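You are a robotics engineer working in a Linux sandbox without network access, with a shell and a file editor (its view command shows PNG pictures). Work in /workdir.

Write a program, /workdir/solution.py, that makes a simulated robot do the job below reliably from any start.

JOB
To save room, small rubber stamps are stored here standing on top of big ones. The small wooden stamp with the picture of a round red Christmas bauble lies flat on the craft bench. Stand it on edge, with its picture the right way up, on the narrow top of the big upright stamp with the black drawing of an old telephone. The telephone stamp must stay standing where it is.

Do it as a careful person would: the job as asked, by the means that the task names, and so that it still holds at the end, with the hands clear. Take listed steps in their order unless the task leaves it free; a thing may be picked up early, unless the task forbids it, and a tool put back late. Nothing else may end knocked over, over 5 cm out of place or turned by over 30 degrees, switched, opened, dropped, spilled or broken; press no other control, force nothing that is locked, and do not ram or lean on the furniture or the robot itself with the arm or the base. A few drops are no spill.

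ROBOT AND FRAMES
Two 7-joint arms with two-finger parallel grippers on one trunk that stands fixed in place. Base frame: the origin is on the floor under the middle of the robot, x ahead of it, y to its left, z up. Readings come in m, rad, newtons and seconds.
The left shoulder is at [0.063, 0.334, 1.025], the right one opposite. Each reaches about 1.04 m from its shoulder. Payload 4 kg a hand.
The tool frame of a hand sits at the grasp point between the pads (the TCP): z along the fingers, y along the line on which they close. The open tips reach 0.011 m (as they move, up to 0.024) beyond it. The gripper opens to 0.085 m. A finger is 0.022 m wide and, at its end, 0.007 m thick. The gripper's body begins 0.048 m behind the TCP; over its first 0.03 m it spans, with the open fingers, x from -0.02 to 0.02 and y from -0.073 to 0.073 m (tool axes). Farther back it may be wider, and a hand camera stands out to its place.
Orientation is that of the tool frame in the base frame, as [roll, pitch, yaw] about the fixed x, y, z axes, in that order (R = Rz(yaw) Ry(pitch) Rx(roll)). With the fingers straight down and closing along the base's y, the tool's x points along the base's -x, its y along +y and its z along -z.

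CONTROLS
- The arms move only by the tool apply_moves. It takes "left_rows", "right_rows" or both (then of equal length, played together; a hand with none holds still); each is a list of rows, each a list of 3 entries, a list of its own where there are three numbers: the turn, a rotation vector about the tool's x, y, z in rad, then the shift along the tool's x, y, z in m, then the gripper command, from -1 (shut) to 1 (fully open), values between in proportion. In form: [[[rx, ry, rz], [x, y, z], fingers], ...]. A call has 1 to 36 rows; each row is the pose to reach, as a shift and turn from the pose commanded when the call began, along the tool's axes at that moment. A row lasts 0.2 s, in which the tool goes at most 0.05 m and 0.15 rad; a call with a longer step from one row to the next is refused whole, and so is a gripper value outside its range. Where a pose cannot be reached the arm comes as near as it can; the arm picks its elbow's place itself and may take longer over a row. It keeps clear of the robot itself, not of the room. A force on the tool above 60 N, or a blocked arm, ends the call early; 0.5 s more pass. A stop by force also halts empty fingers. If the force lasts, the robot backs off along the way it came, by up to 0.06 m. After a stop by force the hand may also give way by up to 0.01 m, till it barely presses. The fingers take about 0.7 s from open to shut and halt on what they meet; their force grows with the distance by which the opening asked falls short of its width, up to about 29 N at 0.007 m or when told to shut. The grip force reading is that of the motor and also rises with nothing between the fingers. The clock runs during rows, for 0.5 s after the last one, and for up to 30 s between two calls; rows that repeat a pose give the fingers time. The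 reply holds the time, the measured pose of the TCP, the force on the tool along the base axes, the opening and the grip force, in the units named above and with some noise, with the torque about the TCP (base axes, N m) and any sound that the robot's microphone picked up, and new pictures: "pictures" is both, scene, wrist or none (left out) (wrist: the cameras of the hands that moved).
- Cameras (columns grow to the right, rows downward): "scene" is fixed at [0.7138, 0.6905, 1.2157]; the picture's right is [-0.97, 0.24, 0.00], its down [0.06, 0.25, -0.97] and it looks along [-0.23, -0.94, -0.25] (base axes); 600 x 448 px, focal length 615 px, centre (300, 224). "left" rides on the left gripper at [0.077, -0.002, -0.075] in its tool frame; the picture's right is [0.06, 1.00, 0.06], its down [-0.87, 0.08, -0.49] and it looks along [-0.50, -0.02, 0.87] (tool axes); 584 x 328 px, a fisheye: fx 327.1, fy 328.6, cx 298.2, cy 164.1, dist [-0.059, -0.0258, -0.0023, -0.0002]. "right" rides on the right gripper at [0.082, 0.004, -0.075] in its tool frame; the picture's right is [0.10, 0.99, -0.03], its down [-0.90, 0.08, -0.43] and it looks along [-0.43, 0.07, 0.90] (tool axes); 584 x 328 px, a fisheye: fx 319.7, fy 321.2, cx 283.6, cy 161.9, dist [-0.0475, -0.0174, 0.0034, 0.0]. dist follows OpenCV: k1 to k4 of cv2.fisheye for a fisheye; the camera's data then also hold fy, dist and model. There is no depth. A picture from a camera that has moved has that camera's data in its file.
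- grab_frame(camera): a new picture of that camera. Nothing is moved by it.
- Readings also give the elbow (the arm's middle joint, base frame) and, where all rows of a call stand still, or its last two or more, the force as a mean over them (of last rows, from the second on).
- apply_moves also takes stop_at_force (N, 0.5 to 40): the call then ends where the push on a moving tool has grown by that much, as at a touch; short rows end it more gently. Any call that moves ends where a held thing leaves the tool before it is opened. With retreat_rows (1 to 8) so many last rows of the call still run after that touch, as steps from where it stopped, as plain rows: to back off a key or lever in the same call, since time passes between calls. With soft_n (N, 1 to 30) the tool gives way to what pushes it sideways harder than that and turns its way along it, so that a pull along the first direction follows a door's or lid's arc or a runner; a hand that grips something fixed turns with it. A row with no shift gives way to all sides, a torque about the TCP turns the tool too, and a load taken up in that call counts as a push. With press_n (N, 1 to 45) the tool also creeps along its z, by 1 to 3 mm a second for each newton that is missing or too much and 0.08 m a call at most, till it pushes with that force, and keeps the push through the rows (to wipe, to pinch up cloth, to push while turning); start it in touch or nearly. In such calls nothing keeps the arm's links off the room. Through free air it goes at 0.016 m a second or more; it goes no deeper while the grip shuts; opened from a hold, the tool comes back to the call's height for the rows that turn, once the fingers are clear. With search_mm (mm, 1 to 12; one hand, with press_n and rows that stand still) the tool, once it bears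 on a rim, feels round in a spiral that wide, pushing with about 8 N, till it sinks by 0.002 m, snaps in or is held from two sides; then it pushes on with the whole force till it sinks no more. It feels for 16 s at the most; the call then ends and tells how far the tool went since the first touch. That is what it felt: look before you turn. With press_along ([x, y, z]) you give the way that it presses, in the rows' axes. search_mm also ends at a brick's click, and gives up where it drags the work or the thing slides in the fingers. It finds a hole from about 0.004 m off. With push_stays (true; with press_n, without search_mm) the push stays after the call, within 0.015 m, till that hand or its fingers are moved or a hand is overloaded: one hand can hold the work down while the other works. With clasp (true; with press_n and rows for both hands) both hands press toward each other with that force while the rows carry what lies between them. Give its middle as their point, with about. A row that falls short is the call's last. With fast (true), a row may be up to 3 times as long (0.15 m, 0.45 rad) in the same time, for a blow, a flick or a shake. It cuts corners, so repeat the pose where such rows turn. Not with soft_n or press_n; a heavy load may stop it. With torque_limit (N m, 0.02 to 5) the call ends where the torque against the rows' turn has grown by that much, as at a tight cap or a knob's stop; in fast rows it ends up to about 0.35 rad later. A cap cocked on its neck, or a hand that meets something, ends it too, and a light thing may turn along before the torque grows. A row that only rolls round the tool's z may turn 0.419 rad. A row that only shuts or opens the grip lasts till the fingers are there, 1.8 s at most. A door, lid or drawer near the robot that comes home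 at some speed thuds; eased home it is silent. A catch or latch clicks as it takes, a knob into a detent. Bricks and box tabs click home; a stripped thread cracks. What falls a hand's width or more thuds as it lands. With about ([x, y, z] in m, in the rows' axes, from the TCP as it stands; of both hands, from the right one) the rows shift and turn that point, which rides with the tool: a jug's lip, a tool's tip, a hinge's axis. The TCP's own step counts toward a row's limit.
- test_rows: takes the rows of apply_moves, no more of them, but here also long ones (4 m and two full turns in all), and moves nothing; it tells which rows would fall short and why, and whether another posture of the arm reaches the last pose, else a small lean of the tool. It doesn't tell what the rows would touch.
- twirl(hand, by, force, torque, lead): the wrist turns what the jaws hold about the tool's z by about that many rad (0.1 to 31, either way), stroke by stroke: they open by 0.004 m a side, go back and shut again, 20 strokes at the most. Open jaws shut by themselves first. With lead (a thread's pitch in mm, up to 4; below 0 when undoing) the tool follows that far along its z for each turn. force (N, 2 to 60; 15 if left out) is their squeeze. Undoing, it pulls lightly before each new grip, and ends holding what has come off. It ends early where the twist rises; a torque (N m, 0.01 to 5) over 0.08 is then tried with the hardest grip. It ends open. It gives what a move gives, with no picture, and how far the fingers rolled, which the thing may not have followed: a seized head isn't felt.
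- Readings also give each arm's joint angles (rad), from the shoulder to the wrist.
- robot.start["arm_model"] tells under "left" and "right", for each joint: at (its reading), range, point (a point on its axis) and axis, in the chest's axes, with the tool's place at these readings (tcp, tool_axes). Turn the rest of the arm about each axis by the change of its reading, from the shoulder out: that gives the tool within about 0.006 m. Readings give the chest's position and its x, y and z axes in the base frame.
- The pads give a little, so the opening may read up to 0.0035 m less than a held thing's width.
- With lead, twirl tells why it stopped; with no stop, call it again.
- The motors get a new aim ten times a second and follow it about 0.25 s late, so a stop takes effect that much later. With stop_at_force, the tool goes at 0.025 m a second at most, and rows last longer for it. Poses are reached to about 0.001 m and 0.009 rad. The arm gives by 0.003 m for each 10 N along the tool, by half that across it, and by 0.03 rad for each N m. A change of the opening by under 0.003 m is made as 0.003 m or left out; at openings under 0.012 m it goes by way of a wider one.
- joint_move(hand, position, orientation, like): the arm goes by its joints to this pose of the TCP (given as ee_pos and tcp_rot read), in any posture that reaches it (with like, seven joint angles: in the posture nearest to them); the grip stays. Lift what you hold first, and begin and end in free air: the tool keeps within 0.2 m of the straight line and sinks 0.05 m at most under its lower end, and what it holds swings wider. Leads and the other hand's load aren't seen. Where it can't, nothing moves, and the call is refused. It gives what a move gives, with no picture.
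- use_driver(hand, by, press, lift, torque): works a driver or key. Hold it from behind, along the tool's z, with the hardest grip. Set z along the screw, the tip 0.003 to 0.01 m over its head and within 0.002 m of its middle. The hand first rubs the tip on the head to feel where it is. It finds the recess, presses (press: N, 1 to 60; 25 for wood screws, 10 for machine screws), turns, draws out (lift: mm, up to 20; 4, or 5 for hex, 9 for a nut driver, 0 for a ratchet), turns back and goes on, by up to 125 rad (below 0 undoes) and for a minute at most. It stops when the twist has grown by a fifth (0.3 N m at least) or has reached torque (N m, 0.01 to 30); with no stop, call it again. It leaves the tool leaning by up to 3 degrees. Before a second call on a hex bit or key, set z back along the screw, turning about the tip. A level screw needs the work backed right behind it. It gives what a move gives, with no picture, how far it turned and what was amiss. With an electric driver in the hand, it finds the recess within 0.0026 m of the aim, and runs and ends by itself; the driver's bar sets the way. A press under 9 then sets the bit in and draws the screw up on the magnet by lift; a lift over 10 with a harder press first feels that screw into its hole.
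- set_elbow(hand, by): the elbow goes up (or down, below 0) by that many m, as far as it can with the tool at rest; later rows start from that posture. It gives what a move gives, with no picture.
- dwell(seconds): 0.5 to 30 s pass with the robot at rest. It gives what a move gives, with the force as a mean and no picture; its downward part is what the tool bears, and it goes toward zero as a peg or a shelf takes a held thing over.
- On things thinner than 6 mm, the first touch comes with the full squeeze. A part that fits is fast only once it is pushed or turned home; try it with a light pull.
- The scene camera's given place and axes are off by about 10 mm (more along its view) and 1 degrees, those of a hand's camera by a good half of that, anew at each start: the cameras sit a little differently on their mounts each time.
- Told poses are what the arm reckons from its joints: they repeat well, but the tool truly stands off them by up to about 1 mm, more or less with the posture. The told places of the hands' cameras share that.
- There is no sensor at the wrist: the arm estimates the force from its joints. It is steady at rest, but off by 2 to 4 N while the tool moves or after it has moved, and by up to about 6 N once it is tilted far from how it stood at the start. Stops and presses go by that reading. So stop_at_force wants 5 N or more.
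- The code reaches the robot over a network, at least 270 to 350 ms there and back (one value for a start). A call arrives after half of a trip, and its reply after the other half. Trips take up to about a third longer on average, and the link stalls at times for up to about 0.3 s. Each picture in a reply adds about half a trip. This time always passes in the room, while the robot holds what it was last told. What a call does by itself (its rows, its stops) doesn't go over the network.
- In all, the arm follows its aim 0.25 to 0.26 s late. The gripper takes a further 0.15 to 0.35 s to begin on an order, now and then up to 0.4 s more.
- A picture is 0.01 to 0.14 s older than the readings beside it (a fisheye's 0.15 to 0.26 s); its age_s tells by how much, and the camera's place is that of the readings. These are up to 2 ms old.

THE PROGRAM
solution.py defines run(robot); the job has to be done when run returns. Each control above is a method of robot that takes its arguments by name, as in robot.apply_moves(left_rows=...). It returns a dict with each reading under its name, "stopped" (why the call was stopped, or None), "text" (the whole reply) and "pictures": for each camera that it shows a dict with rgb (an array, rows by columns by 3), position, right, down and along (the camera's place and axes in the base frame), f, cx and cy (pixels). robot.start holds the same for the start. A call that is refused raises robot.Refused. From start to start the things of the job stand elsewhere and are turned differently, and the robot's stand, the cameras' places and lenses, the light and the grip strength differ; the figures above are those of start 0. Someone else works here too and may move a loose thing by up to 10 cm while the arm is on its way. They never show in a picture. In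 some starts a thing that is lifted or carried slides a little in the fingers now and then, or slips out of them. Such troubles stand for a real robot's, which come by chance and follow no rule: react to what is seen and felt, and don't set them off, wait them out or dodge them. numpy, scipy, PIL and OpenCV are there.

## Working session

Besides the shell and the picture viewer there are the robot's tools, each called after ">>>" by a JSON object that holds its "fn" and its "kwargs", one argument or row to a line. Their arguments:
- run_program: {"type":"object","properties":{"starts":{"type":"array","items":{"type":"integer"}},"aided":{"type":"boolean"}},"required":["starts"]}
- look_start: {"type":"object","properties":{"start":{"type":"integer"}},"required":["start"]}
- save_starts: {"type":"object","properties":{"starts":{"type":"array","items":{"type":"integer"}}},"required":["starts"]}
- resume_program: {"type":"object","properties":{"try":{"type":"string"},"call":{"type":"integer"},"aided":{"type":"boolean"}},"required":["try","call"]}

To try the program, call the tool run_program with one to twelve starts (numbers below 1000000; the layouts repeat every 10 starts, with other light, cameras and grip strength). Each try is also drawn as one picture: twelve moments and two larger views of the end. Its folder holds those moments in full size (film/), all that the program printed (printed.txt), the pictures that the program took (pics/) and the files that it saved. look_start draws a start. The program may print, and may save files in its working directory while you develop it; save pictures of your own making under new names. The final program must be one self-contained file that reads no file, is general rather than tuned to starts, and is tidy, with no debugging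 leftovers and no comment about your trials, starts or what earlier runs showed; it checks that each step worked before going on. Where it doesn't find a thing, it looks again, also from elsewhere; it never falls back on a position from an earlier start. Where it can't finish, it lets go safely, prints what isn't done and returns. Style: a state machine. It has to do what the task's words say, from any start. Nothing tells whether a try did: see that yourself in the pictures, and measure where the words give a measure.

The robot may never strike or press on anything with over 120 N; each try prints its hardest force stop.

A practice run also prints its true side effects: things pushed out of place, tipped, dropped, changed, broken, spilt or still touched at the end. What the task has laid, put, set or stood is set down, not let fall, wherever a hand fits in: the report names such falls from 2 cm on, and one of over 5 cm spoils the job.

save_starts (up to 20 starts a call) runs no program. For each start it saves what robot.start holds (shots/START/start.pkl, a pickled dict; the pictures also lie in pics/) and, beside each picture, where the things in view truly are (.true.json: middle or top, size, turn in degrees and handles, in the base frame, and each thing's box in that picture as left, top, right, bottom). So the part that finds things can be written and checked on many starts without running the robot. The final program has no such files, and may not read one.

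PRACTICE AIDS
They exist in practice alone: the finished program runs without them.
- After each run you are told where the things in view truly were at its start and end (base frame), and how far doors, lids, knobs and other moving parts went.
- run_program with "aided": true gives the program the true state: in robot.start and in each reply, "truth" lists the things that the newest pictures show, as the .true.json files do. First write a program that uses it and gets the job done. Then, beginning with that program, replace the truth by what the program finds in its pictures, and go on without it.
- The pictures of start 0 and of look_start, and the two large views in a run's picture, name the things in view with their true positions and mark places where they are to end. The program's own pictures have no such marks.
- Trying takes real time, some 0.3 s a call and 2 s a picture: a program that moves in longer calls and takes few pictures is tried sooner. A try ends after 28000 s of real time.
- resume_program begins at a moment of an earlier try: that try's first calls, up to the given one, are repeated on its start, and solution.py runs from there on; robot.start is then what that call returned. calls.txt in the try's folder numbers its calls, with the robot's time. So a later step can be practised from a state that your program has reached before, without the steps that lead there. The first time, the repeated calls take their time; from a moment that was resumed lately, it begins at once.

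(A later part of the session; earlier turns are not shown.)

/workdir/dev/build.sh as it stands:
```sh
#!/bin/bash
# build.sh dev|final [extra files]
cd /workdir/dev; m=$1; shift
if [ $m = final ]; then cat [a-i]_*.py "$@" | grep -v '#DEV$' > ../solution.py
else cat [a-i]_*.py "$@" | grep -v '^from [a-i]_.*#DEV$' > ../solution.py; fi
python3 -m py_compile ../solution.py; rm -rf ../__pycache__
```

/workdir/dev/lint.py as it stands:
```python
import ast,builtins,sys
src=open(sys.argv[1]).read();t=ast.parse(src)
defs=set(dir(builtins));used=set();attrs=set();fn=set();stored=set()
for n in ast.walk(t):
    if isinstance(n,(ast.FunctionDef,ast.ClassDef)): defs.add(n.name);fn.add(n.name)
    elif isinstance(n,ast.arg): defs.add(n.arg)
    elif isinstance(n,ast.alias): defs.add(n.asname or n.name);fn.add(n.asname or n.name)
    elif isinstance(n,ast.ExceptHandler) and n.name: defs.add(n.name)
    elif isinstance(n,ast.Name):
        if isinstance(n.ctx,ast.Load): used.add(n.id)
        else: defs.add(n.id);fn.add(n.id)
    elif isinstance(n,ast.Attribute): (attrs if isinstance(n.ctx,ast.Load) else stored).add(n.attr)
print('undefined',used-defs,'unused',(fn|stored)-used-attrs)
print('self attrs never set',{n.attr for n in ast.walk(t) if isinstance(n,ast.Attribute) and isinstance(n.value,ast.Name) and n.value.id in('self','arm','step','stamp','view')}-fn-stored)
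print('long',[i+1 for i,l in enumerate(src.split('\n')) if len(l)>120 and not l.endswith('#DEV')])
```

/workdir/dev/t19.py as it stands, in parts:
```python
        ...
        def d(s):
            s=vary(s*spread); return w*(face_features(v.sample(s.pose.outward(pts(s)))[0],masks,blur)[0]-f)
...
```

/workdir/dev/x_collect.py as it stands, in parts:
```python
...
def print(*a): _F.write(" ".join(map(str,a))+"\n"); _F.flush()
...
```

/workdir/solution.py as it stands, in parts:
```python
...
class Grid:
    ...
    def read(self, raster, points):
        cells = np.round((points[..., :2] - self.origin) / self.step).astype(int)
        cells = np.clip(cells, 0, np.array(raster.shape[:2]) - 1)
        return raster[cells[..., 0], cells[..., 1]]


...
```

```bash
cd /workdir/dev; cat e_block.py f_picture.py
```

```text
from d_bench import *  #DEV


# ---------------------------------------------------------------------------------------------
# Stamps: x to the picture's right, z to its top, y from the picture to the rubber die
# ---------------------------------------------------------------------------------------------

DIE_DEPTH = 0.005           # foam, rubber plate and raised lines together
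RELIEF = 0.001
PROFILE = 18                # pixels searched to either side of an expected edge
CORNERS = np.array([(x, y, z) for x in (-1, 1) for y in (-1, 1) for z in (-1, 1)], float)


@dataclass
class Stamp:
    half: np.ndarray
    die: tuple
    pose: Pose = None
    score: float = 0.0

    def at(self, pose):
        return replace(self, pose=pose)

    @property
    def top(self):
        return self.pose.outward(self.half[2] * UP)

    def boxes(self):
        """Middle and half size of the wooden block and of the die."""
        return [(np.zeros(3), self.half),
                (np.array([0, self.half[1] + DIE_DEPTH / 2, 0]),
                 np.array([self.half[0] * self.die[0], DIE_DEPTH / 2, self.half[2] * self.die[1]]))]

    def corners(self):
        return np.vstack([middle + CORNERS * half for middle, half in self.boxes()])

    def rest_height(self, R):
        """Height of the middle over the lowest corner."""
        return -(self.corners() @ R[2]).min()

    def hides(self, eye, points, grow=-0.0003):
        """Whether the stamp lies between the eye and each point."""
        start = self.pose.inward(points)
        way = self.pose.inward(eye) - start + 1e-12
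        hidden = np.zeros(points.shape[:-1], bool)
        for middle, half in self.boxes():
            a, b = (middle - half - grow - start) / way, (middle + half + grow - start) / way
            hidden |= np.maximum(np.minimum(a, b).max(axis=-1), 0) < np.minimum(np.maximum(a, b).min(axis=-1), 1)
        return hidden

    def distance(self, points):
        low, high = self.corners().min(axis=0), self.corners().max(axis=0)
        local = self.pose.inward(points)
        return norm(local - np.clip(local, low, high))

    def edge_pieces(self, like):
        """Points along short pieces of all edges (pieces, 5, 3), cut up as for the stamp like."""
        pieces = []
        for (middle, half), (_, like_half) in zip(self.boxes(), like.boxes()):
            for axis in range(3):
                count = int(like_half[axis] / 0.005 + 0.3)
                for corner in CORNERS[CORNERS[:, axis] > 0]:
                    line = np.tile(corner, (5 * count, 1))
                    line[:, axis] = np.linspace(-1, 1, 5 * count + 2)[1:-1]
                    pieces.append((middle + line * half).reshape(count, 5, 3))
        return self.pose.outward(np.concatenate(pieces))


TELEPHONE = Stamp(np.array([0.0635, 0.0095, 0.043]), (0.846, 0.92))
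BAUBLE = Stamp(np.array([0.026, 0.0095, 0.028]), (0.732, 0.852))


def on_level(pose, step):
    """The pose shifted along the base's x, y and z and turned about the vertical."""
    return Pose(pose.p + step[:3], turn(UP * step[3]) @ pose.R)


def in_sight(view, points, others):
    """Which points the view shows past the other stamps."""
    seen = view.sample(points)[1]
    for other in others:
        seen &= ~other.hides(view.pose.p, points, 0.002)
    return seen


def edge_profiles(view, vary, spread, others):
    """For each visible piece of edge: nearby image edges (offsets, strengths) and its offset per parameter."""
    stamp = vary(np.zeros(len(spread)))
    points = stamp.edge_pieces(stamp)
    visible = in_sight(view, points, others) & ~stamp.hides(view.pose.p, points)
    pixels = view.project(points)
    run = pixels[:, -1] - pixels[:, 0]
    keep = visible.all(axis=1) & (norm(run) > 2.5)
    if not keep.any():
        return None
    pixels, normal = pixels[keep], unit(run[keep])[:, ::-1] * (1, -1)
    offsets = np.arange(-PROFILE, PROFILE + 0.1, 0.5)
    across = (pixels[:, :, None] + offsets[:, None] * normal[:, None, None]).reshape(-1, len(offsets), 2)
    colour = cv2.remap(smooth(log_colour(view), 0.6), across.astype(np.float32), None, cv2.INTER_LINEAR,
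                       borderMode=cv2.BORDER_REPLICATE).reshape(len(pixels), 5, -1, 3).mean(axis=1)
    change = 2 * ndimage.gaussian_filter1d(colour, 1.2, axis=1, order=1)
    change = norm(2 * change - change.mean(axis=2, keepdims=True))
    before, here, after = change[:, :-2], change[:, 1:-1], change[:, 2:]
    strength = ((here > before) & (here >= after)) * here ** 2 / (here ** 2 + 0.045 ** 2)
    where = offsets[1:-1] + 0.25 * np.clip((after - before) / np.maximum(2 * here - before - after, 1e-6), -1, 1)
    strongest = np.argsort(-strength, axis=1)[:, :8]
    moved = [view.project(vary(step).edge_pieces(stamp)[keep, 2]) - pixels[:, 2] for step in 0.1 * np.diag(spread)]
    return (np.take_along_axis(where, strongest, 1), np.take_along_axis(strength, strongest, 1),
            10 * np.einsum("pnk,nk->np", moved, normal))


def fit_edges(views, vary, spread, others=()):
    """The stamp vary(x), with x of the order of spread, whose edges best lie on edges of the pictures."""
    spread = np.array(spread)
    found = [p for p in (edge_profiles(view, vary, spread, others) for view in views) if p is not None]
    if not found:
        return replace(vary(0 * spread), score=0.0)
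    where, strength, slope = (np.concatenate(part) for part in zip(*found))
    offsets, pieces = np.arange(-PROFILE, PROFILE, 0.2), np.arange(len(where))
    chance = np.random.default_rng(0)
    best = np.zeros((1, len(spread)))
    for width, scatter in ((2.0, 1.0), (1.5, 0.4), (1.1, 0.2), (0.8, 0.1), (0.8, 0.04), (0.8, 0.02)):
        near = (strength[..., None] * np.exp(-0.5 * ((offsets - where[..., None]) / width) ** 2)).max(axis=1)
        near -= near.mean(axis=1, keepdims=True)
        tries = best[np.arange(900) % len(best)] + scatter * chance.standard_normal((900, len(spread)))
        tries[:len(best)] = best
        cells = np.clip(np.round((tries @ slope.T + PROFILE) / 0.2).astype(int), 0, len(offsets) - 1)
        scores = near[pieces, cells].sum(axis=1) - 0.25 * np.sum(tries ** 2, axis=1)
        best = tries[np.argsort(-scores)[:12]]
    return replace(vary(best[0] * spread), score=scores.max() / (len(pieces) + 15))


def fit_telephone(views, stamp, spread, others=()):
    """Refines the big stamp; spread is the doubt in its x, y, top height, yaw and, if given, scale."""
    def vary(x):
        growth = stamp.half * (x[4] if len(x) > 4 else 0.0)
        return replace(stamp, half=stamp.half + growth, pose=on_level(stamp.pose, x).shifted(-growth * UP))
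    return fit_edges(views, vary, spread, others)


def redness(rgb):
    return np.log((rgb[..., 0] + 8) / (rgb[..., 1] + 8))


def telephone_look(views, stamp):
    """How far the views of its two large faces agree on red rubber behind and a black drawing in front."""
    x, z = np.meshgrid(*[np.linspace(-0.72, 0.72, 40)] * 2)
    top_ends = stamp.pose.outward(np.dstack([0.9 * np.sign(x) - x / 2, z / 2, 0 * x + 1]) * stamp.half)
    votes, weights = [], []
    for view in views:
        eye = stamp.pose.inward(view.pose.p)
        y = 1 + DIE_DEPTH / stamp.half[1] if eye[1] > 0 else -1
        face, seen = view.sample(stamp.pose.outward(np.dstack([x, 0 * x + y, z]) * stamp.half))
        wood, wood_seen = view.sample(top_ends)
        if abs(unit(eye)[1]) < 0.25 or min(seen.mean(), wood_seen.mean()) < 0.5:
            continue
        red = np.median(redness(face[seen])) - np.percentile(redness(wood[wood_seen]), 30) > 0.28
        shaded = np.median(face[seen]) < 0.75 * np.percentile(wood[wood_seen].mean(axis=1), 70)
        strokes = cv2.morphologyEx(np.log(face.mean(axis=2) + 10), cv2.MORPH_BLACKHAT, np.ones((7, 7)))[seen] > 0.2
        votes.append(shaded and (red if eye[1] > 0 else not red and strokes.mean() > 0.05))
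        weights.append(seen.mean() * abs(eye[1]) / norm(eye) ** 3)
    stamp.votes = votes  #DEV
    return np.average(votes, weights=weights) if votes else 0.3


def find_telephone(views, z, last_seen):
    """Looks for the long narrow top at its height over the bench; tests the best places and the last one in full."""
    grid = Grid(0.002)
    points = grid.points(z + 2 * TELEPHONE.half[2])
    edges, looks = [], 0
    for view in views:
        colour, seen = view.sample(points, smooth(log_colour(view), 1.0))
        seen &= unit(view.pose.p - points)[..., 2] > 0.35
        along_x, along_y = np.gradient(colour, axis=(0, 1))
        doubled = np.sum((along_x + 1j * along_y) ** 2, axis=2)
        edges.append((seen * np.abs(doubled) / (np.abs(doubled) + 0.05 ** 2), np.angle(doubled)))
        looks = looks + seen
    yaws, scores = np.radians(np.arange(0, 180, 5)), []
    cells = (np.moveaxis(np.indices((75, 75)), 0, -1) - 37) * grid.step
    for yaw in yaws:
        along, across = np.abs(np.moveaxis(cells @ turn(UP * yaw)[:2, :2], -1, 0))
        sides = np.exp(-0.5 * ((across - TELEPHONE.half[1]) / 0.0025) ** 2) * (along < TELEPHONE.half[0])
        lined = sum(weight * np.maximum(-np.cos(angle - 2 * yaw), 0) ** 6 for weight, angle in edges)
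        scores.append(cv2.filter2D((lined / (looks + 1.5)).astype(np.float32), -1, sides))
    peak, turned = np.max(scores, axis=0), np.argmax(scores, axis=0)
    peaks = np.argwhere((peak == ndimage.maximum_filter(peak, 9)) & (looks > 0))
    guesses = [Pose(np.append(grid.xy[r, c], z + TELEPHONE.half[2]), turn(UP * (yaws[turned[r, c]] + reverse)))
               for r, c in sorted(peaks, key=lambda cell: -peak[tuple(cell)])[:8] for reverse in (0, np.pi)]
    found = []
    for pose in guesses + ([last_seen.pose] if last_seen else []):
        stamp = fit_telephone(views, TELEPHONE.at(pose), [0.008, 0.008, 0.003, 0.06])
        if stamp.score > 0.1:
            stamp = fit_telephone(views, stamp, [0.003, 0.003, 0.002, 0.02, 0.02])
            found.append(replace(stamp, score=stamp.score * (0.3 + 0.7 * telephone_look(views, stamp))))
    log("tel", sorted([(round(float(s.score), 2), s.pose.p[:2].round(3).tolist()) for s in found])[::-1][:5])  #DEV
    return max((s for s in found if s.score > 0.15), key=lambda s: s.score, default=None)
from e_block import *  #DEV


# ---------------------------------------------------------------------------------------------
# The bauble picture, printed on the front and repeated in rubber on the back
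# ---------------------------------------------------------------------------------------------

TEXEL = 0.0005
GAMMA = 2.2
FACE_X, FACE_Z = np.meshgrid(np.arange(-52, 53) * TEXEL, np.arange(-56, 57) * TEXEL)
WOOD = np.float32((200, 178, 158))
RUBBER = np.float32((215, 115, 105))
GOOD_MATCH = 0.68


def bauble_shapes(x, z):
    """Signed distances in mm to the ball, its cap, its stars and all drawn lines."""
    x = np.abs(x)
    ball = np.hypot(x, z + 4.2) - 16.05
    cap = np.maximum(x - 3.2, np.abs(z - 13.45) - 2.05)
    ring = np.hypot(x, z - 18.6) - 2.6
    stars = np.minimum(np.hypot(x - 9.35, z + 6.15), np.hypot(x, z + 7.25)) - 1.75
    band = np.abs(z + 5.13 + 2.7 * np.cos(x / 8.75)) - 4.63
    lines = np.min([np.maximum(np.abs(ball) - 0.1, -cap), np.maximum(np.abs(band), ball),
                    np.abs(cap), np.abs(ring), np.abs(stars) + 0.1], axis=0)
    return ball, cap, stars, lines


def draw_picture():
    """The small stamp's printed side."""
    ball, cap, stars, lines = bauble_shapes(*np.meshgrid((np.arange(840) - 419.5) / 16, (np.arange(904) - 451.5) / 16))
    face = np.full(ball.shape + (3,), WOOD)
    face[ball < 0] = (180, 70, 62)
    face[cap < 0] = (205, 165, 75)
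    face[stars < 0] = (225, 215, 210)
    face[lines < 0.34] = (42, 38, 40)
    return cv2.resize(face ** GAMMA, FACE_X.shape[::-1], interpolation=cv2.INTER_AREA) ** (1 / GAMMA)


def face_points(stamp, rubber):
    scale = stamp.half[0] / BAUBLE.half[0]
    y = stamp.half[1] + DIE_DEPTH - RELIEF if rubber else -stamp.half[1]
    return np.dstack([FACE_X * scale, np.full_like(FACE_X, y), FACE_Z * scale])


def draw_die(eye, light):
    """The red plate with its raised lines, for an eye and a grazing light given in the stamp's frame."""
    def inside(distance):
        return np.clip(0.5 - distance / TEXEL, 0, 1).astype(np.float32)

    points = face_points(BAUBLE, True)
    sight = (eye - points) / (eye - points)[..., 1:2]
    foot, top, raised = ((points + height * sight)[..., ::2] for height in (-0.0015, 0.0, RELIEF))
    plate = inside((np.abs([foot, top]) - BAUBLE.boxes()[1][1][::2]).max(axis=-1).min(axis=0))[..., None]
    lines = inside((bauble_shapes(*1000 * np.moveaxis(raised, -1, 0))[3] - 1.6) / 1000)
    slope_z, slope_x = np.gradient(smooth(lines, 0.8))
    shade = np.exp(-0.15 * lines - light[0] * slope_x - light[2] * slope_z)[..., None].astype(np.float32)
    return plate * shade * RUBBER + (1 - plate) * WOOD


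FACES = {False: draw_picture(), True: draw_die(np.array([0, 1.0, 0]), np.zeros(3))}


def face_masks(rubber):
    """The parts of a face on which colour and on which fine lines are compared."""
    half, rims = (BAUBLE.boxes()[1][1], (-0.003, 0.0015)) if rubber else (BAUBLE.half, (0.003, 0.003))
    return [(np.abs(FACE_X) < half[0] - rim) & (np.abs(FACE_Z) < half[2] - rim) for rim in rims]


def standardised(values, mask):
    """Zero mean and unit length over the mask, along the last axis."""
    mean = (values * mask).sum(axis=-1, keepdims=True) / np.maximum(mask.sum(axis=-1, keepdims=True), 1)
    return unit((values - mean) * mask)


def plate_share(rgb, mask):
    """How much of each texel is red plate, however bright or dark the wood beside it is."""
    wood, plate = np.percentile(redness(rgb)[mask], (8, 60))
    excess = rgb[..., 0] + 8 - float(np.exp(0.85 * wood + 0.15 * plate)) * (rgb[..., 1] + 8)
    full = cv2.dilate(smooth(excess * mask, 1.5), np.ones((13, 13)))
    return np.tanh(6 * (excess / np.maximum(full, max(0.4 * np.median(full[mask]), 1)) - 0.35))


def face_features(rgb, rubber, masks, blur):
    """Colour and fine lines of a face, both free of the light's strength and of soft shadows."""
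    def spread_out(values, mask, sigma):
        return smooth(values * mask, sigma) / np.maximum(smooth(mask.astype(np.float32), sigma), 1e-3)

    red = plate_share(rgb, masks[0]) if rubber else redness(rgb)
    grey = np.log(rgb @ np.float32([0.55, 0.4, 0.05]) + 10)
    lines = spread_out(grey, masks[1], blur) - spread_out(grey, masks[1], 2 * blur)
    contrast = spread_out(lines ** 2, masks[1], 6 + 2 * blur)
    layers = spread_out(red, masks[0], blur + 0.7), lines / np.sqrt(contrast + contrast.mean() + 1e-9)
    return np.array([standardised(layer.ravel(), mask.ravel()) for layer, mask in zip(layers, masks)])
MATCH = []  #DEV


def facing(stamp, eyes):
    """For eyes in the stamp's frame: whether they see the rubber side, and the sine of their angle over it."""
    rubber = eyes[..., 1] > 0
    return rubber, (np.abs(eyes[..., 1]) - stamp.half[1] - DIE_DEPTH * rubber) / norm(eyes)


def plainness(stamp, eye, telephone):
    """How well an eye sees a large face of the small stamp, from 0 (edge on, or hidden) to 1 (square on)."""
    rubber, steepness = facing(stamp, stamp.pose.inward(eye))
    hidden = telephone.hides(eye, stamp.pose.outward(face_points(stamp, rubber)[8::16, 4::16]), 0.002)
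    return steepness * (1 - hidden.mean()) ** 2


def expected_face(view, stamp, others, blur):
    """How the face turned to the view should look in it: (rubber, masks, features, weights), or None."""
    eye = stamp.pose.inward(view.pose.p)
    rubber, steepness = facing(stamp, eye)
    points = stamp.pose.outward(face_points(stamp, rubber))
    seen = in_sight(view, points, others)
    masks = [mask & seen for mask in face_masks(rubber)]
    if steepness < 0.08 or masks[1].sum() < 0.35 * face_masks(rubber)[1].sum():
        return None
    pixels = view.project(points[56:58, 52:54])
    stretch = np.array([pixels[0, 1] - pixels[0, 0], pixels[1, 0] - pixels[0, 0]])
    if rubber:
        faces = [(draw_die(eye, grazing * stamp.pose.R[2]), 0.8) for grazing in (0.15, 0.8)]
    else:
        faces = [(FACES[False], exposure) for exposure in (1.0, 1.55)]
    looks = []
    for softness, (face, exposure) in product((0.75, 1.15), faces):
        kernel = np.exp(-0.5 * (norm(np.dstack(np.meshgrid(*[np.arange(-12, 13)] * 2)) @ stretch) / softness) ** 2)
        face = cv2.filter2D(face ** GAMMA, -1, kernel / kernel.sum()) ** (1 / GAMMA)
        looks.append(face_features(np.minimum(exposure * face, 255), rubber, masks, blur))
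    actual = face_features(view.sample(points)[0], rubber, masks, blur)
    weight = 0.4 * np.sqrt(min(abs(np.linalg.det(stretch)), 1.0) * masks[0].sum())
    # The die's raised lines are too faint to steer a fit much; the rim of its plate does that.
    weights = weight * np.array((1.5, 0.3 / blur ** 2) if rubber else (1, 1))
    return rubber, masks, max(looks, key=lambda look: np.sum(look * actual)), weights


def fit_picture(views, vary, spread, others=()):
    """The stamp vary(x), with x of the order of spread, whose picture best matches the views."""
    spread = np.array(spread)
    x = np.zeros(len(spread))
    for blur in (4.0, 2.0, 1.0):
        expected = [(view, expected_face(view, vary(x * spread), others, blur)) for view in views]
        expected = [(view, *entry) for view, entry in expected if entry]
        if not expected:
            return replace(vary(x * spread), score=0.0)
        weights = np.array([entry[-1] for entry in expected])

        def differences(step):
            stamp = vary(step * spread)
            return weights[..., None] * [face_features(view.sample(stamp.pose.outward(face_points(stamp, rubber)))[0],
                                                       rubber, masks, blur) - features
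                                         for view, rubber, masks, features, _ in expected]

        probes = np.eye(len(x)) * 0.1
        slopes = np.array([(differences(x + probe) - differences(x - probe)).ravel() / 0.2 for probe in probes])
        for _ in range(7):
            x = x - np.linalg.solve(slopes @ slopes.T + np.eye(len(x)), slopes @ differences(x).ravel() + x)
    matches = 1 - 0.5 * np.sum(differences(x) ** 2, axis=2) / weights ** 2
    MATCH[:] = matches[0]  #DEV
    # On the rubber side colour has to match better; its faint lines need only stand out from chance.
    matches += [(-0.12, 0.5 - 3.6 / weight[0]) if rubber else (0, 0) for _, rubber, _, _, weight in expected]
    return replace(vary(x * spread), score=np.average(matches, axis=0, weights=weights ** 2).min())


def likeliest(view, stamp, p, R, count, others=()):
    """Of many poses (p, R), for either large face those whose coarse look best matches the view, as (score, pose)."""
    sides, steepness = facing(stamp, np.einsum("ni,nij->nj", view.pose.p - p, R))
    colours, found = smooth(view.rgb, 1.0), []
    for rubber in np.unique(sides[steepness > 0.1]):
        chosen = np.flatnonzero((sides == rubber) & (steepness > 0.1))
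        mask = face_masks(rubber)[0][::4, ::4].ravel()
        face = smooth(FACES[rubber], 2.5)[::4, ::4].reshape(-1, 3)
        points = p[chosen, None] + face_points(stamp, rubber)[::4, ::4].reshape(-1, 3) @ R[chosen].transpose(0, 2, 1)
        rgb, seen = view.sample(points, colours)[0], in_sight(view, points, others)
        red, dark = (np.sum(standardised(layer(rgb), mask & seen) * standardised(layer(face), mask & seen), axis=1)
                     for layer in (redness, lambda c: np.log(c[..., 0] + 10)))
        scores = (red - 0.24 if rubber else (red + dark) / 2) * (seen.mean(axis=1) > 0.4)
        distinct = []
        for k in np.argsort(-scores)[:60]:
            pose = Pose(p[chosen[k]], R[chosen[k]])
            if len(distinct) < count and all(pose.angle_to(other) > 0.35 for _, other in distinct):
                distinct.append((scores[k], pose))
        found += distinct
    return found


RESTS = turn(np.pi / 2 * np.array([(-1, 0, 0), (0, 0, 0), (0, 1, 0), (0, -1, 0), (0, 2, 0), (1, 0, 0)]))


def resting_turns(count):
    """Picture up, upright, on either side, upside down and picture down, each at count yaws."""
    return (turn(np.outer(np.arange(count) * 2 * np.pi / count, UP))[None] @ RESTS[:, None]).reshape(-1, 3, 3)


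def fit_resting(views, stamp, telephone):
    """Refines the place and yaw of the small stamp as it rests."""
    return fit_picture(views, lambda x: stamp.at(on_level(stamp.pose, x)), [0.004, 0.004, 0.003, 0.15], [telephone])


def fit_loose(views, stamp, telephone, size_too=False):
    """Refines the whole pose of the small stamp, which may lean on something."""
    def vary(x):
        return replace(stamp, half=stamp.half * (1 + x[6] if size_too else 1), pose=stamp.pose.nudged(x))

    found = fit_picture(views, vary, [0.004] * 3 + [0.15] * 3 + [0.02] * size_too, [telephone])
    axis = found.pose.R[:, np.abs(found.pose.R[2]).argmax()]
    lean = np.cross(axis * np.sign(axis[2]), UP)
    if norm(lean) > 0.1:
        return found
    return fit_resting(views, found.at(Pose(found.pose.p, turn(lean) @ found.pose.R)), telephone)


def red_patches(view, telephone):
    """The middles of red patches in the picture; beside the telephone stamp, also with that stamp left out."""
    red = smooth(redness(view.rgb), 1.0)
    red = ((red > np.median(red[view.usable > 0]) + 0.22) & (view.usable > 0)).astype(np.uint8)
    red = cv2.morphologyEx(red, cv2.MORPH_CLOSE, np.ones((3, 3)))
    found = []
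    for mask in (red, red & ~view.outline(telephone.pose.outward(1.03 * telephone.corners()))):
        _, _, stats, middles = cv2.connectedComponentsWithStats(mask)
        found += [m for m in middles[1:][stats[1:, cv2.CC_STAT_AREA] > 60] if all(norm(m - n) > 2 for n in found)]
    return found


def find_bauble(view, stamp, telephone, z):
    """The small stamp on any of its faces, on the bench at height z or on the telephone stamp; or None."""
    R, guesses = resting_turns(36), []
    heights = np.array([stamp.rest_height(one) for one in R])
    anchors = np.array([(0, -stamp.half[1], -0.004), (0, stamp.half[1] + DIE_DEPTH - RELIEF, 0)])
    for middle, level in product(red_patches(view, telephone), (z, telephone.top[2])):
        offsets = np.einsum("nij,nj->ni", R, anchors[(R[:, :, 1] @ view.rays(middle) < 0).astype(int)])
        p = view.at_height(middle, (level + heights + offsets[:, 2])[:, None]) - offsets
        if level == z or telephone.distance(p).min() < 0.03:
            guesses += likeliest(view, stamp, p, R, 4, [telephone])
    best = replace(stamp, score=0.0)
    for score, pose in sorted(guesses, key=lambda entry: -entry[0])[:14]:
        if score > 0.4 and best.score < 0.83:
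            found = fit_resting([view], stamp.at(pose), telephone)
            LOG.append((round(score, 2), round(float(found.score), 2), found.pose))  #DEV
            if 0.3 < found.score < 0.83:
                loose = fit_loose([view], found, telephone)
                found = loose if loose.score > found.score + 0.05 else found
                LOG.append((-1, round(float(loose.score), 2), loose.pose))  #DEV
            best = max(best, found, key=lambda one: one.score)
    return best if best.score > GOOD_MATCH else None
LOG = []  #DEV


def fit_held(view, stamp, held):
    """The stamp between the fingers, where it may have slid and turned from the pose held; None if unclear."""
    def fit_from(pose):
        start = view.tool.inverse() @ pose
        return fit_picture([view], lambda x: stamp.at(view.tool @ Pose(start.p + x[:3], turn(x[3:]) @ start.R)),
                           [0.002, 0.001, 0.002, 0.01, 0.05, 0.01])

    best = fit_from(view.tool @ held)
    if best.score < 0.85:
        slides = np.array(list(product(*[np.arange(-0.018, 0.019, 0.003)] * 2, np.arange(-0.8, 0.81, 0.1))))
        p = view.tool.outward(held.p + np.insert(slides[:, :2], 1, 0, axis=1))
        R = view.tool.R @ turn(np.outer(slides[:, 2], (0, 1, 0))) @ held.R
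        for _, pose in likeliest(view, stamp, p, R, 3):
            best = max(best, fit_from(fit_from(pose).pose), key=lambda one: one.score)
    return best if best.score > GOOD_MATCH else None
```

>>> {"fn": "run_program", "kwargs": {
  "starts": [5444,20005]
}}

```text
start 5444: the program ran to its end; ended at 158 s after 75 calls; force stops 0; side effects: none; picture: runs/020_start5444/film.png
truly, at the start (base frame, m): bauble stamp middle [0.823, -0.082, 0.873], turned -103.0 degrees; telephone stamp middle [0.726, 0.212, 0.904], turned 167.0 degrees
truly, at the end (base frame, m): bauble stamp middle [0.726, 0.216, 0.975], turned -13.0 degrees; telephone stamp middle [0.726, 0.212, 0.904], turned 167.0 degrees; greeting stamp middle [0.924, 0.162, 0.873], turned -135.0 degrees; ink pad middle [0.934, -0.046, 0.869], turned -107.0 degrees; leaf stamp middle [0.927, 0.317, 0.873], turned -73.0 degrees; star stamp middle [1.03, 0.198, 0.873], turned -159.0 degrees; snowflake stamp middle [1.051, 0.081, 0.873], turned -112.0 degrees; blank card middle [0.912, -0.217, 0.862], turned -76.0 degrees; ink pad lid middle [1.048, -0.05, 0.867], turned -91.0 degrees; daisy stamp middle [1.026, 0.295, 0.873], turned -119.0 degrees
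Done: the bauble stamp stands upright on the telephone stamp.

start 20005: the program ran to its end; ended at 162 s after 75 calls; force stops 0; side effects: none; picture: runs/020_start20005/film.png
truly, at the start (base frame, m): bauble stamp middle [0.825, -0.123, 0.868], turned -77.0 degrees; telephone stamp middle [0.774, 0.151, 0.899], turned -8.0 degrees
truly, at the end (base frame, m): bauble stamp middle [0.775, 0.151, 0.97], turned -8.0 degrees; telephone stamp middle [0.774, 0.151, 0.899], turned -8.0 degrees; ink pad middle [0.892, -0.028, 0.864], turned -128.0 degrees; greeting stamp middle [0.931, 0.147, 0.868], turned -115.0 degrees; blank card middle [0.955, -0.208, 0.857], turned -89.0 degrees; ink pad lid middle [1.049, -0.054, 0.863], turned -93.0 degrees; snowflake stamp middle [1.053, 0.078, 0.868], turned -72.0 degrees; leaf stamp middle [0.912, 0.27, 0.868], turned -50.0 degrees; star stamp middle [1.037, 0.161, 0.868], turned -134.0 degrees; daisy stamp middle [1.035, 0.28, 0.868], turned -77.0 degrees; let it snow stamp middle [1.158, 0.057, 0.872], turned -88.0 degrees; small card middle [0.95, -0.342, 0.857], turned -127.0 degrees
Done: the bauble stamp stands upright on the telephone stamp.
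```

```bash
cd /workdir/dev; for d in ../runs/020_start*; do echo $d; grep -A10 "STATE lower" $d/dev.txt | sed 's/\["right joints.*//; s/\["left joints.*//' | cut -c1-130 | grep -v "held"; done; ./build.sh final; python3 lint.py ../solution.py; grep -n "DEV\|log(\|pickle\|open(" ../solution.py | grep -v "np.log(" ; python3 - <<'EOF'
import re
s=open('/workdir/solution.py').read()
print(len(s.split('\n')), [m.start() for m in re.finditer(r'\n\n\n\n', s)])
print(s[-300:])
EOF
python3 -m pyflakes ../solution.py 2>&1 | head; python3 -m pycodestyle --max-line-length=120 ../solution.py 2>&1 | head
```

```text
../runs/020_start20005
STATE lower right cpu 14.1
    96.2000 r 25 err [-0.1 -0.1  5.1] 0.0070 F [1.2, -1.5, -0.2] w 0.0520 stopped in row 24 (right hand): the force on the tool ch
    97.2000 r 1 err [0.1 0.3 0.3] 0.0100 F [0.9, -0.8, -1.0] w 0.0520  
  touched True off [-0.     -0.0001 -0.0007]
STATE release right cpu 14.3
    99.4000 r 3 err [0. 0. 0.] 0.0010 F [1.1, -1.0, -1.4] w 0.0580  
    101.2000 r 3 err [0. 0. 0.] 0.0000 F [0.9, -1.1, -1.4] w 0.0740  
    103.4000 r 7 err [-0.3  0.1 -0.2] 0.0020 F [1.1, -0.5, -2.0] w 0.0740  
STATE check right cpu 14.3
    104.5000 r 1 err [-0.1  0.2  0.1] 0.0020 F [1.2, -0.5, -2.2] w 0.0740  
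--
STATE lower right cpu 17.5
    149.8000 r 24 err [0.  0.2 6.2] 0.0040 F [1.7, 0.2, 0.6] w 0.0520 stopped in row 23 (right hand): the force on the tool change
    150.8000 r 1 err [0. 0. 0.] 0.0010 F [1.7, 0.1, 0.1] w 0.0520  
  touched True off [0.0004 0.0005 0.0003]
STATE release right cpu 17.7
    153.0000 r 3 err [ 0.   0.  -0.1] 0.0000 F [1.4, 0.1, -0.4] w 0.0580  
    154.9000 r 3 err [0.  0.  0.1] 0.0000 F [1.4, 0.0, -0.4] w 0.0740  
    156.9000 r 6 err [-0.8  0.4  0.6] 0.0010 F [1.0, -1.6, -2.8] w 0.0740  
STATE check right cpu 17.7
    157.9000 r 1 err [ 0.2  0.  -0.8] 0.0010 F [0.7, -1.6, -2.8] w 0.0740  
../runs/020_start5444
STATE lower right cpu 14.8
    96.3000 r 24 err [0.9 0.3 4.3] 0.0070 F [1.7, 1.1, 7.0] w 0.0562  
    97.3000 r 1 err [-1.3  0.4 -4.2] 0.0070 F [1.0, 0.9, 3.3] w 0.0562  
    98.3000 r 1 err [ 0.3 -0.7  0. ] 0.0020 F [0.7, 0.5, 2.4] w 0.0562  
  touched True off [-0.     -0.0005 -0.0015]
STATE release right cpu 15.0
    100.5000 r 3 err [0.  0.2 0.1] 0.0010 F [0.6, 0.6, 2.0] w 0.0624  
    102.3000 r 3 err [ 0.   0.  -0.1] 0.0000 F [0.6, 0.7, 2.0] w 0.0784  
    104.5000 r 7 err [-0.   0.6 -0. ] 0.0010 F [1.6, 0.8, 1.4] w 0.0784  
STATE check right cpu 15.0
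--
STATE lower right cpu 18.1
    145.8000 r 25 err [-0.2  0.4  6.5] 0.0010 F [1.4, -0.2, 2.5] w 0.0519 stopped in row 25 (right hand): the force on the tool ch
    146.9000 r 1 err [0. 0. 0.] 0.0000 F [1.6, -0.3, 2.1] w 0.0519  
  touched True off [-0.0002  0.      0.0007]
STATE release right cpu 18.3
    149.1000 r 3 err [0.  0.1 0. ] 0.0000 F [1.4, -0.3, 1.7] w 0.0585  
    150.9000 r 3 err [-0.1  0.   0. ] 0.0000 F [1.3, -0.4, 1.7] w 0.0745  
    152.9000 r 6 err [-0.3  0.3 -0.1] 0.0000 F [3.0, 0.0, 0.7] w 0.0745  
STATE check right cpu 18.3
    154.0000 r 1 err [ 0.2 -0.2 -0.4] 0.0000 F [3.1, -0.1, 0.6] w 0.0745  
undefined set() unused {'__matmul__', '_'}
self attrs never set set()
long []
1715 []
g > self.stamp.half[1]:
                self.return_stamp()
            elif self.step and self.arm.pose.p[2] < self.level + 0.18:
                self.let_go()
        print(f"Not done: the bauble stamp was not stood on the telephone stamp ({self.trouble}).")


def run(robot):
    Job(robot).run()
python3.13: No module named pyflakes
python3.13: No module named pycodestyle
```

```bash
cd /workdir; python3 - <<'EOF'
import ast
src=open('solution.py').read(); L=src.split('\n')
t=ast.parse(src)
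prev=None
for n in t.body:
    start=min([n.lineno]+[d.lineno for d in getattr(n,'decorator_list',[])])
    isdef=isinstance(n,(ast.FunctionDef,ast.ClassDef))
    if prev is not None and (isdef or isinstance(prev,(ast.FunctionDef,ast.ClassDef))):
        between=L[prev.end_lineno:start-1]
        if between[:2]!=['','']: print(start, between, L[start-1])
    prev=n
print([ (i+1,l.strip()) for i,l in enumerate(L) if '#' in l and not l.startswith('# ---')])
print([i+1 for i,l in enumerate(L) if l!=l.rstrip()])
EOF
```

```text
[(63, '# Arm geometry'), (155, '# Cameras'), (158, "# Pad and link of a finger: half its width, and its corners outward from the pad's face and back from its tip."), (323, '# The bench'), (429, "# Stamps: x to the picture's right, z to its top, y from the picture to the rubber die"), (432, 'DIE_DEPTH = 0.005           # foam, rubber plate and raised lines together'), (434, 'PROFILE = 18                # pixels searched to either side of an expected edge'), (622, '# The bauble picture, printed on the front and repeated in rubber on the back'), (749, "# The die's raised lines are too faint to steer a fit much; the rim of its plate does that."), (776, '# On the rubber side colour has to match better; its faint lines need only stand out from chance.'), (880, '# Planning'), (885, 'PLAY = 0.022                # how much wider than the stamp the fingers open'), (888, '# How far a path rises over its higher end, and between which shares of its length it climbs.'), (1174, '# One arm of the robot'), (1312, '# The job, as a state machine: each state is a method that returns the next state'), (1315, '# Views of the bench from afar: ahead of and inward from the shoulder (m), turn aside and tilt (degrees).'), (1318, '# Views of one thing from nearby: turn aside and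 tilt (degrees).'), (1335, "self.trail = []                 # the tool's way since it took the stamp; empty while nothing is held"), (1336, 'self.tried = set()              # grasps that were tried on the stamp as it rests now'), (1356, '# ----- looking -----'), (1460, '# ----- handling -----'), (1502, '# ----- states -----'), (1628, '# A doubt is settled by one new survey, which then counts for more than this single picture.')]
[]
```

>>> {"fn": "run_program", "kwargs": {
  "starts": [41230,52341,63452,74563,85674,96785,107896,118907,129018,130129,241233,352346]
}}

```text
start 41230: the program ran to its end; ended at 276 s after 121 calls; force stops 0; side effects: none; picture: runs/021_start41230/film.png
truly, at the start (base frame, m): bauble stamp middle [0.754, -0.077, 0.875], turned -80.0 degrees; telephone stamp middle [0.718, 0.132, 0.906], turned 31.0 degrees; lamp head middle [0.709, -0.739, 1.056], turned to 0.0 degrees (shut -80.0, open 20.0)
truly, at the end (base frame, m): bauble stamp middle [0.722, 0.127, 0.977], turned -150.0 degrees; telephone stamp middle [0.718, 0.132, 0.906], turned 31.0 degrees; leaf stamp middle [0.845, 0.311, 0.875], turned -123.0 degrees; greeting stamp middle [0.862, 0.171, 0.875], turned -115.0 degrees; lamp head middle [0.709, -0.739, 1.056], turned to 0.0 degrees (shut -80.0, open 20.0); stamp brush middle [0.818, 0.479, 0.88], turned -51.0 degrees; star stamp middle [0.952, 0.22, 0.875], turned -57.0 degrees; ink pad middle [0.872, 0.03, 0.871], turned -108.0 degrees; daisy stamp middle [0.965, 0.321, 0.875], turned -47.0 degrees; snowflake stamp middle [0.977, 0.117, 0.875], turned -94.0 degrees; button stamp middle [0.974, 0.455, 0.879], turned 11.0 degrees
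truly, parts that move: lamp head turns from -80 (shut) to 20 (open) degrees: 0 at the start, 0 to 0 on the way, 0 at the end
Setback: stopped in row 4 (left hand): the held thing left the tool; the commanded pose is now the measured one
Done: the bauble stamp stands upright on the telephone stamp.

start 52341: the program ran to its end; ended at 160 s after 74 calls; force stops 0; side effects: none; picture: runs/021_start52341/film.png
truly, at the start (base frame, m): bauble stamp middle [0.705, -0.175, 0.862], turned -78.0 degrees; telephone stamp middle [0.687, 0.124, 0.893], turned -26.0 degrees; lamp head middle [0.557, -0.83, 1.044], turned to 0.0 degrees (shut -80.0, open 20.0)
truly, at the end (base frame, m): bauble stamp middle [0.687, 0.124, 0.964], turned -24.0 degrees; telephone stamp middle [0.687, 0.124, 0.893], turned -26.0 degrees; greeting stamp middle [0.864, 0.061, 0.862], turned -66.0 degrees; ink pad middle [0.865, -0.122, 0.858], turned -114.0 degrees; leaf stamp middle [0.881, 0.178, 0.862], turned -126.0 degrees; snowflake stamp middle [0.97, -0.039, 0.862], turned -39.0 degrees; star stamp middle [0.975, 0.076, 0.862], turned -80.0 degrees; blank card middle [0.802, -0.3, 0.851], turned -90.0 degrees; ink pad lid middle [0.955, -0.173, 0.857], turned -109.0 degrees; daisy stamp middle [0.976, 0.162, 0.862], turned -51.0 degrees
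truly, parts that move: lamp head turns from -80 (shut) to 20 (open) degrees: 0 at the start, 0 to 0 on the way, 0 at the end
Done: the bauble stamp stands upright on the telephone stamp.

start 63452: the program ran to its end; ended at 160 s after 74 calls; force stops 0; side effects: none; picture: runs/021_start63452/film.png
truly, at the start (base frame, m): bauble stamp middle [0.797, -0.199, 0.873], turned -94.0 degrees; telephone stamp middle [0.745, 0.109, 0.904], turned -180.0 degrees
truly, at the end (base frame, m): bauble stamp middle [0.744, 0.115, 0.975], turned -1.0 degrees; telephone stamp middle [0.745, 0.109, 0.904], turned -180.0 degrees; ink pad middle [0.899, -0.097, 0.869], turned -54.0 degrees; greeting stamp middle [0.938, 0.025, 0.873], turned -124.0 degrees; leaf stamp middle [0.938, 0.162, 0.873], turned -29.0 degrees; snowflake stamp middle [1.037, -0.048, 0.873], turned -122.0 degrees; star stamp middle [1.041, 0.051, 0.873], turned -100.0 degrees; blank card middle [0.866, -0.315, 0.862], turned -136.0 degrees; ink pad lid middle [1.026, -0.166, 0.867], turned -114.0 degrees; daisy stamp middle [1.061, 0.157, 0.873], turned -68.0 degrees; let it snow stamp middle [1.15, -0.081, 0.877], turned -96.0 degrees
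Done: the bauble stamp stands upright on the telephone stamp.

start 74563: the program ran to its end; ended at 215 s after 99 calls; force stops 0; side effects: none; picture: runs/021_start74563/film.png
truly, at the start (base frame, m): bauble stamp middle [0.809, -0.065, 0.866], turned -96.0 degrees; telephone stamp middle [0.711, 0.159, 0.897], turned -45.0 degrees
truly, at the end (base frame, m): bauble stamp middle [0.711, 0.159, 0.968], turned -45.0 degrees; telephone stamp middle [0.711, 0.159, 0.897], turned -45.0 degrees; ink pad middle [0.928, -0.014, 0.862], turned -61.0 degrees; lamp head middle [0.8, -0.725, 1.048], turned to 0.0 degrees (shut -80.0, open 20.0); greeting stamp middle [0.931, 0.21, 0.866], turned -91.0 degrees; leaf stamp middle [0.896, 0.343, 0.866], turned -91.0 degrees
truly, parts that move: lamp head turns from -80 (shut) to 20 (open) degrees: 0 at the start, 0 to 0 on the way, 0 at the end
Done: the bauble stamp stands upright on the telephone stamp.

start 85674: the program ran to its end; ended at 357 s after 171 calls; force stops 0; side effects: none; picture: runs/021_start85674/film.png
truly, at the start (base frame, m): bauble stamp middle [0.823, -0.083, 0.873], turned -103.0 degrees; telephone stamp middle [0.726, 0.212, 0.904], turned 167.0 degrees
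truly, at the end (base frame, m): bauble stamp middle [0.726, 0.218, 0.975], turned -14.0 degrees; telephone stamp middle [0.726, 0.212, 0.904], turned 167.0 degrees; greeting stamp middle [0.924, 0.162, 0.873], turned -135.0 degrees; ink pad middle [0.934, -0.046, 0.869], turned -107.0 degrees; leaf stamp middle [0.928, 0.317, 0.873], turned -73.0 degrees; star stamp middle [1.03, 0.198, 0.873], turned -159.0 degrees; snowflake stamp middle [1.051, 0.081, 0.873], turned -112.0 degrees; blank card middle [0.912, -0.217, 0.862], turned -76.0 degrees; ink pad lid middle [1.048, -0.05, 0.867], turned -91.0 degrees; daisy stamp middle [1.026, 0.295, 0.873], turned -119.0 degrees
Setback: stopped in row 13 (right hand): the held thing left the tool; the commanded pose is now the measured one
Setback: stopped in row 4 (right hand): the held thing left the tool; the commanded pose is now the measured one
Setback: stopped in row 4 (right hand): the held thing left the tool; the commanded pose is now the measured one
Done: the bauble stamp stands upright on the telephone stamp.

start 96785: the program ran to its end; ended at 162 s after 75 calls; force stops 0; side effects: none; picture: runs/021_start96785/film.png
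truly, at the start (base frame, m): bauble stamp middle [0.825, -0.123, 0.868], turned -77.0 degrees; telephone stamp middle [0.775, 0.151, 0.899], turned -8.0 degrees
truly, at the end (base frame, m): bauble stamp middle [0.774, 0.151, 0.97], turned -8.0 degrees; telephone stamp middle [0.775, 0.151, 0.899], turned -8.0 degrees; ink pad middle [0.892, -0.029, 0.864], turned -128.0 degrees; greeting stamp middle [0.931, 0.147, 0.868], turned -115.0 degrees; ink pad lid middle [1.049, -0.054, 0.863], turned -94.0 degrees; snowflake stamp middle [1.053, 0.077, 0.868], turned -72.0 degrees; leaf stamp middle [0.912, 0.27, 0.868], turned -50.0 degrees; star stamp middle [1.037, 0.161, 0.868], turned -134.0 degrees; daisy stamp middle [1.035, 0.28, 0.868], turned -77.0 degrees; small card middle [0.95, -0.343, 0.857], turned -127.0 degrees; let it snow stamp middle [1.158, 0.056, 0.872], turned -88.0 degrees
Done: the bauble stamp stands upright on the telephone stamp.

start 107896: the program ran to its end; ended at 285 s after 137 calls; force stops 0; side effects: none; picture: runs/021_start107896/film.png
truly, at the start (base frame, m): bauble stamp middle [0.726, -0.206, 0.878], turned -110.0 degrees; telephone stamp middle [0.639, 0.079, 0.909], turned -50.0 degrees; lamp head middle [0.588, -0.853, 1.06], turned to 0.0 degrees (shut -80.0, open 20.0)
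truly, at the end (base frame, m): bauble stamp middle [0.639, 0.079, 0.98], turned -50.0 degrees; telephone stamp middle [0.639, 0.079, 0.909], turned -50.0 degrees; greeting stamp middle [0.869, 0.043, 0.878], turned -105.0 degrees; ink pad middle [0.831, -0.161, 0.874], turned -102.0 degrees; leaf stamp middle [0.874, 0.172, 0.878], turned -89.0 degrees
truly, parts that move: lamp head turns from -80 (shut) to 20 (open) degrees: 0 at the start, 0 to 0 on the way, 0 at the end
Setback: stopped in row 16 (right hand): the held thing left the tool; the commanded pose is now the measured one
Done: the bauble stamp stands upright on the telephone stamp.

start 118907: the program ran to its end; ended at 212 s after 100 calls; force stops 0; side effects: none; picture: runs/021_start118907/film.png
truly, at the start (base frame, m): bauble stamp middle [0.814, -0.038, 0.882], turned -77.0 degrees; telephone stamp middle [0.785, 0.161, 0.912], turned 79.0 degrees
truly, at the end (base frame, m): bauble stamp middle [0.791, 0.16, 0.983], turned -101.0 degrees; telephone stamp middle [0.785, 0.161, 0.912], turned 79.0 degrees; greeting stamp middle [0.911, 0.221, 0.882], turned -119.0 degrees; ink pad middle [0.906, 0.077, 0.878], turned -72.0 degrees; leaf stamp middle [0.899, 0.336, 0.882], turned -122.0 degrees; lamp head middle [0.774, -0.712, 1.063], turned to 0.0 degrees (shut -80.0, open 20.0); star stamp middle [1.013, 0.258, 0.882], turned -138.0 degrees; snowflake stamp middle [1.031, 0.142, 0.882], turned -69.0 degrees; daisy stamp middle [0.999, 0.352, 0.882], turned -76.0 degrees; stamp brush middle [0.889, 0.498, 0.887], turned -88.0 degrees
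truly, parts that move: lamp head turns from -80 (shut) to 20 (open) degrees: 0 at the start, 0 to 0 on the way, 0 at the end
Done: the bauble stamp stands upright on the telephone stamp.

start 129018: the program ran to its end; ended at 166 s after 75 calls; force stops 0; side effects: none; picture: runs/021_start129018/film.png
truly, at the start (base frame, m): bauble stamp middle [0.802, -0.168, 0.863], turned -110.0 degrees; telephone stamp middle [0.714, 0.051, 0.894], turned 81.0 degrees
truly, at the end (base frame, m): bauble stamp middle [0.722, 0.05, 0.965], turned -99.0 degrees; telephone stamp middle [0.714, 0.051, 0.894], turned 81.0 degrees; greeting stamp middle [0.929, 0.072, 0.863], turned -106.0 degrees; ink pad middle [0.899, -0.063, 0.859], turned -119.0 degrees; leaf stamp middle [0.907, 0.215, 0.863], turned -134.0 degrees
Done: the bauble stamp stands upright on the telephone stamp.

start 130129: the program ran to its end; ended at 240 s after 104 calls; force stops 0; side effects: none; picture: runs/021_start130129/film.png
truly, at the start (base frame, m): bauble stamp middle [0.787, -0.221, 0.863], turned -103.0 degrees; telephone stamp middle [0.798, 0.022, 0.894], turned 34.0 degrees
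truly, at the end (base frame, m): bauble stamp middle [0.802, 0.018, 0.965], turned -146.0 degrees; telephone stamp middle [0.798, 0.022, 0.894], turned 34.0 degrees; leaf stamp middle [0.927, 0.165, 0.863], turned -72.0 degrees; greeting stamp middle [0.933, 0.015, 0.863], turned -136.0 degrees; stamp brush middle [0.951, 0.34, 0.868], turned -67.0 degrees; star stamp middle [1.03, 0.048, 0.863], turned -111.0 degrees; daisy stamp middle [1.044, 0.141, 0.863], turned -89.0 degrees; ink pad middle [0.931, -0.138, 0.859], turned -110.0 degrees; snowflake stamp middle [1.043, -0.041, 0.863], turned -86.0 degrees; button stamp middle [1.083, 0.286, 0.867], turned 5.0 degrees
Setback: stopped in row 23 (right hand): the held thing left the tool; the commanded pose is now the measured one
Done: the bauble stamp stands upright on the telephone stamp.

start 241233: the program ran to its end; ended at 210 s after 99 calls; force stops 0; side effects: none; picture: runs/021_start241233/film.png
truly, at the start (base frame, m): bauble stamp middle [0.809, -0.065, 0.866], turned -96.0 degrees; telephone stamp middle [0.711, 0.159, 0.897], turned -45.0 degrees
truly, at the end (base frame, m): bauble stamp middle [0.71, 0.159, 0.968], turned -45.0 degrees; telephone stamp middle [0.711, 0.159, 0.897], turned -45.0 degrees; lamp head middle [0.8, -0.725, 1.048], turned to 0.0 degrees (shut -80.0, open 20.0); ink pad middle [0.928, -0.014, 0.862], turned -61.0 degrees; greeting stamp middle [0.931, 0.21, 0.866], turned -91.0 degrees; leaf stamp middle [0.896, 0.343, 0.866], turned -91.0 degrees
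truly, parts that move: lamp head turns from -80 (shut) to 20 (open) degrees: 0 at the start, 0 to 0 on the way, 0 at the end
Done: the bauble stamp stands upright on the telephone stamp.

start 352346: the program ran to its end; ended at 159 s after 74 calls; force stops 0; side effects: none; picture: runs/021_start352346/film.png
truly, at the start (base frame, m): bauble stamp middle [0.726, -0.206, 0.878], turned -110.0 degrees; telephone stamp middle [0.639, 0.079, 0.909], turned -50.0 degrees
truly, at the end (base frame, m): bauble stamp middle [0.638, 0.078, 0.98], turned -49.0 degrees; telephone stamp middle [0.639, 0.079, 0.909], turned -50.0 degrees; greeting stamp middle [0.869, 0.043, 0.878], turned -105.0 degrees; ink pad middle [0.831, -0.161, 0.874], turned -102.0 degrees; leaf stamp middle [0.874, 0.172, 0.878], turned -89.0 degrees
Done: the bauble stamp stands upright on the telephone stamp.
```

```bash
cd /workdir; ls runs/021_start41230 runs/021_start41230/film; ls runs/021_start41230/pics | tail -4; python3 - <<'EOF'
import glob, cv2, numpy as np
T=[]
for d in sorted(glob.glob('runs/021_start*')):
    f=sorted(glob.glob(d+'/pics/*.png'))[-1]
    im=cv2.imread(f)
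    im=cv2.resize(im,(584,328))
    cv2.putText(im,d.split('start')[1],(8,22),0,0.7,(0,255,255),2)
    T.append(im)
cv2.imwrite('o.png',np.vstack([np.hstack(T[i:i+3]) for i in range(0,12,3)]))
EOF
```

```text
runs/021_start41230:
calls.txt
film
film.png
pics
printed.txt
solution.py

runs/021_start41230/film:
00_0s.png
01_22s.png
02_40s.png
03_60s.png
04_81s.png
05_99s.png
06_115s.png
07_137s.png
08_161s.png
09_191s.png
10_232s.png
11_276s.png
149_left.json
149_left.png
152_left.json
152_left.png
```

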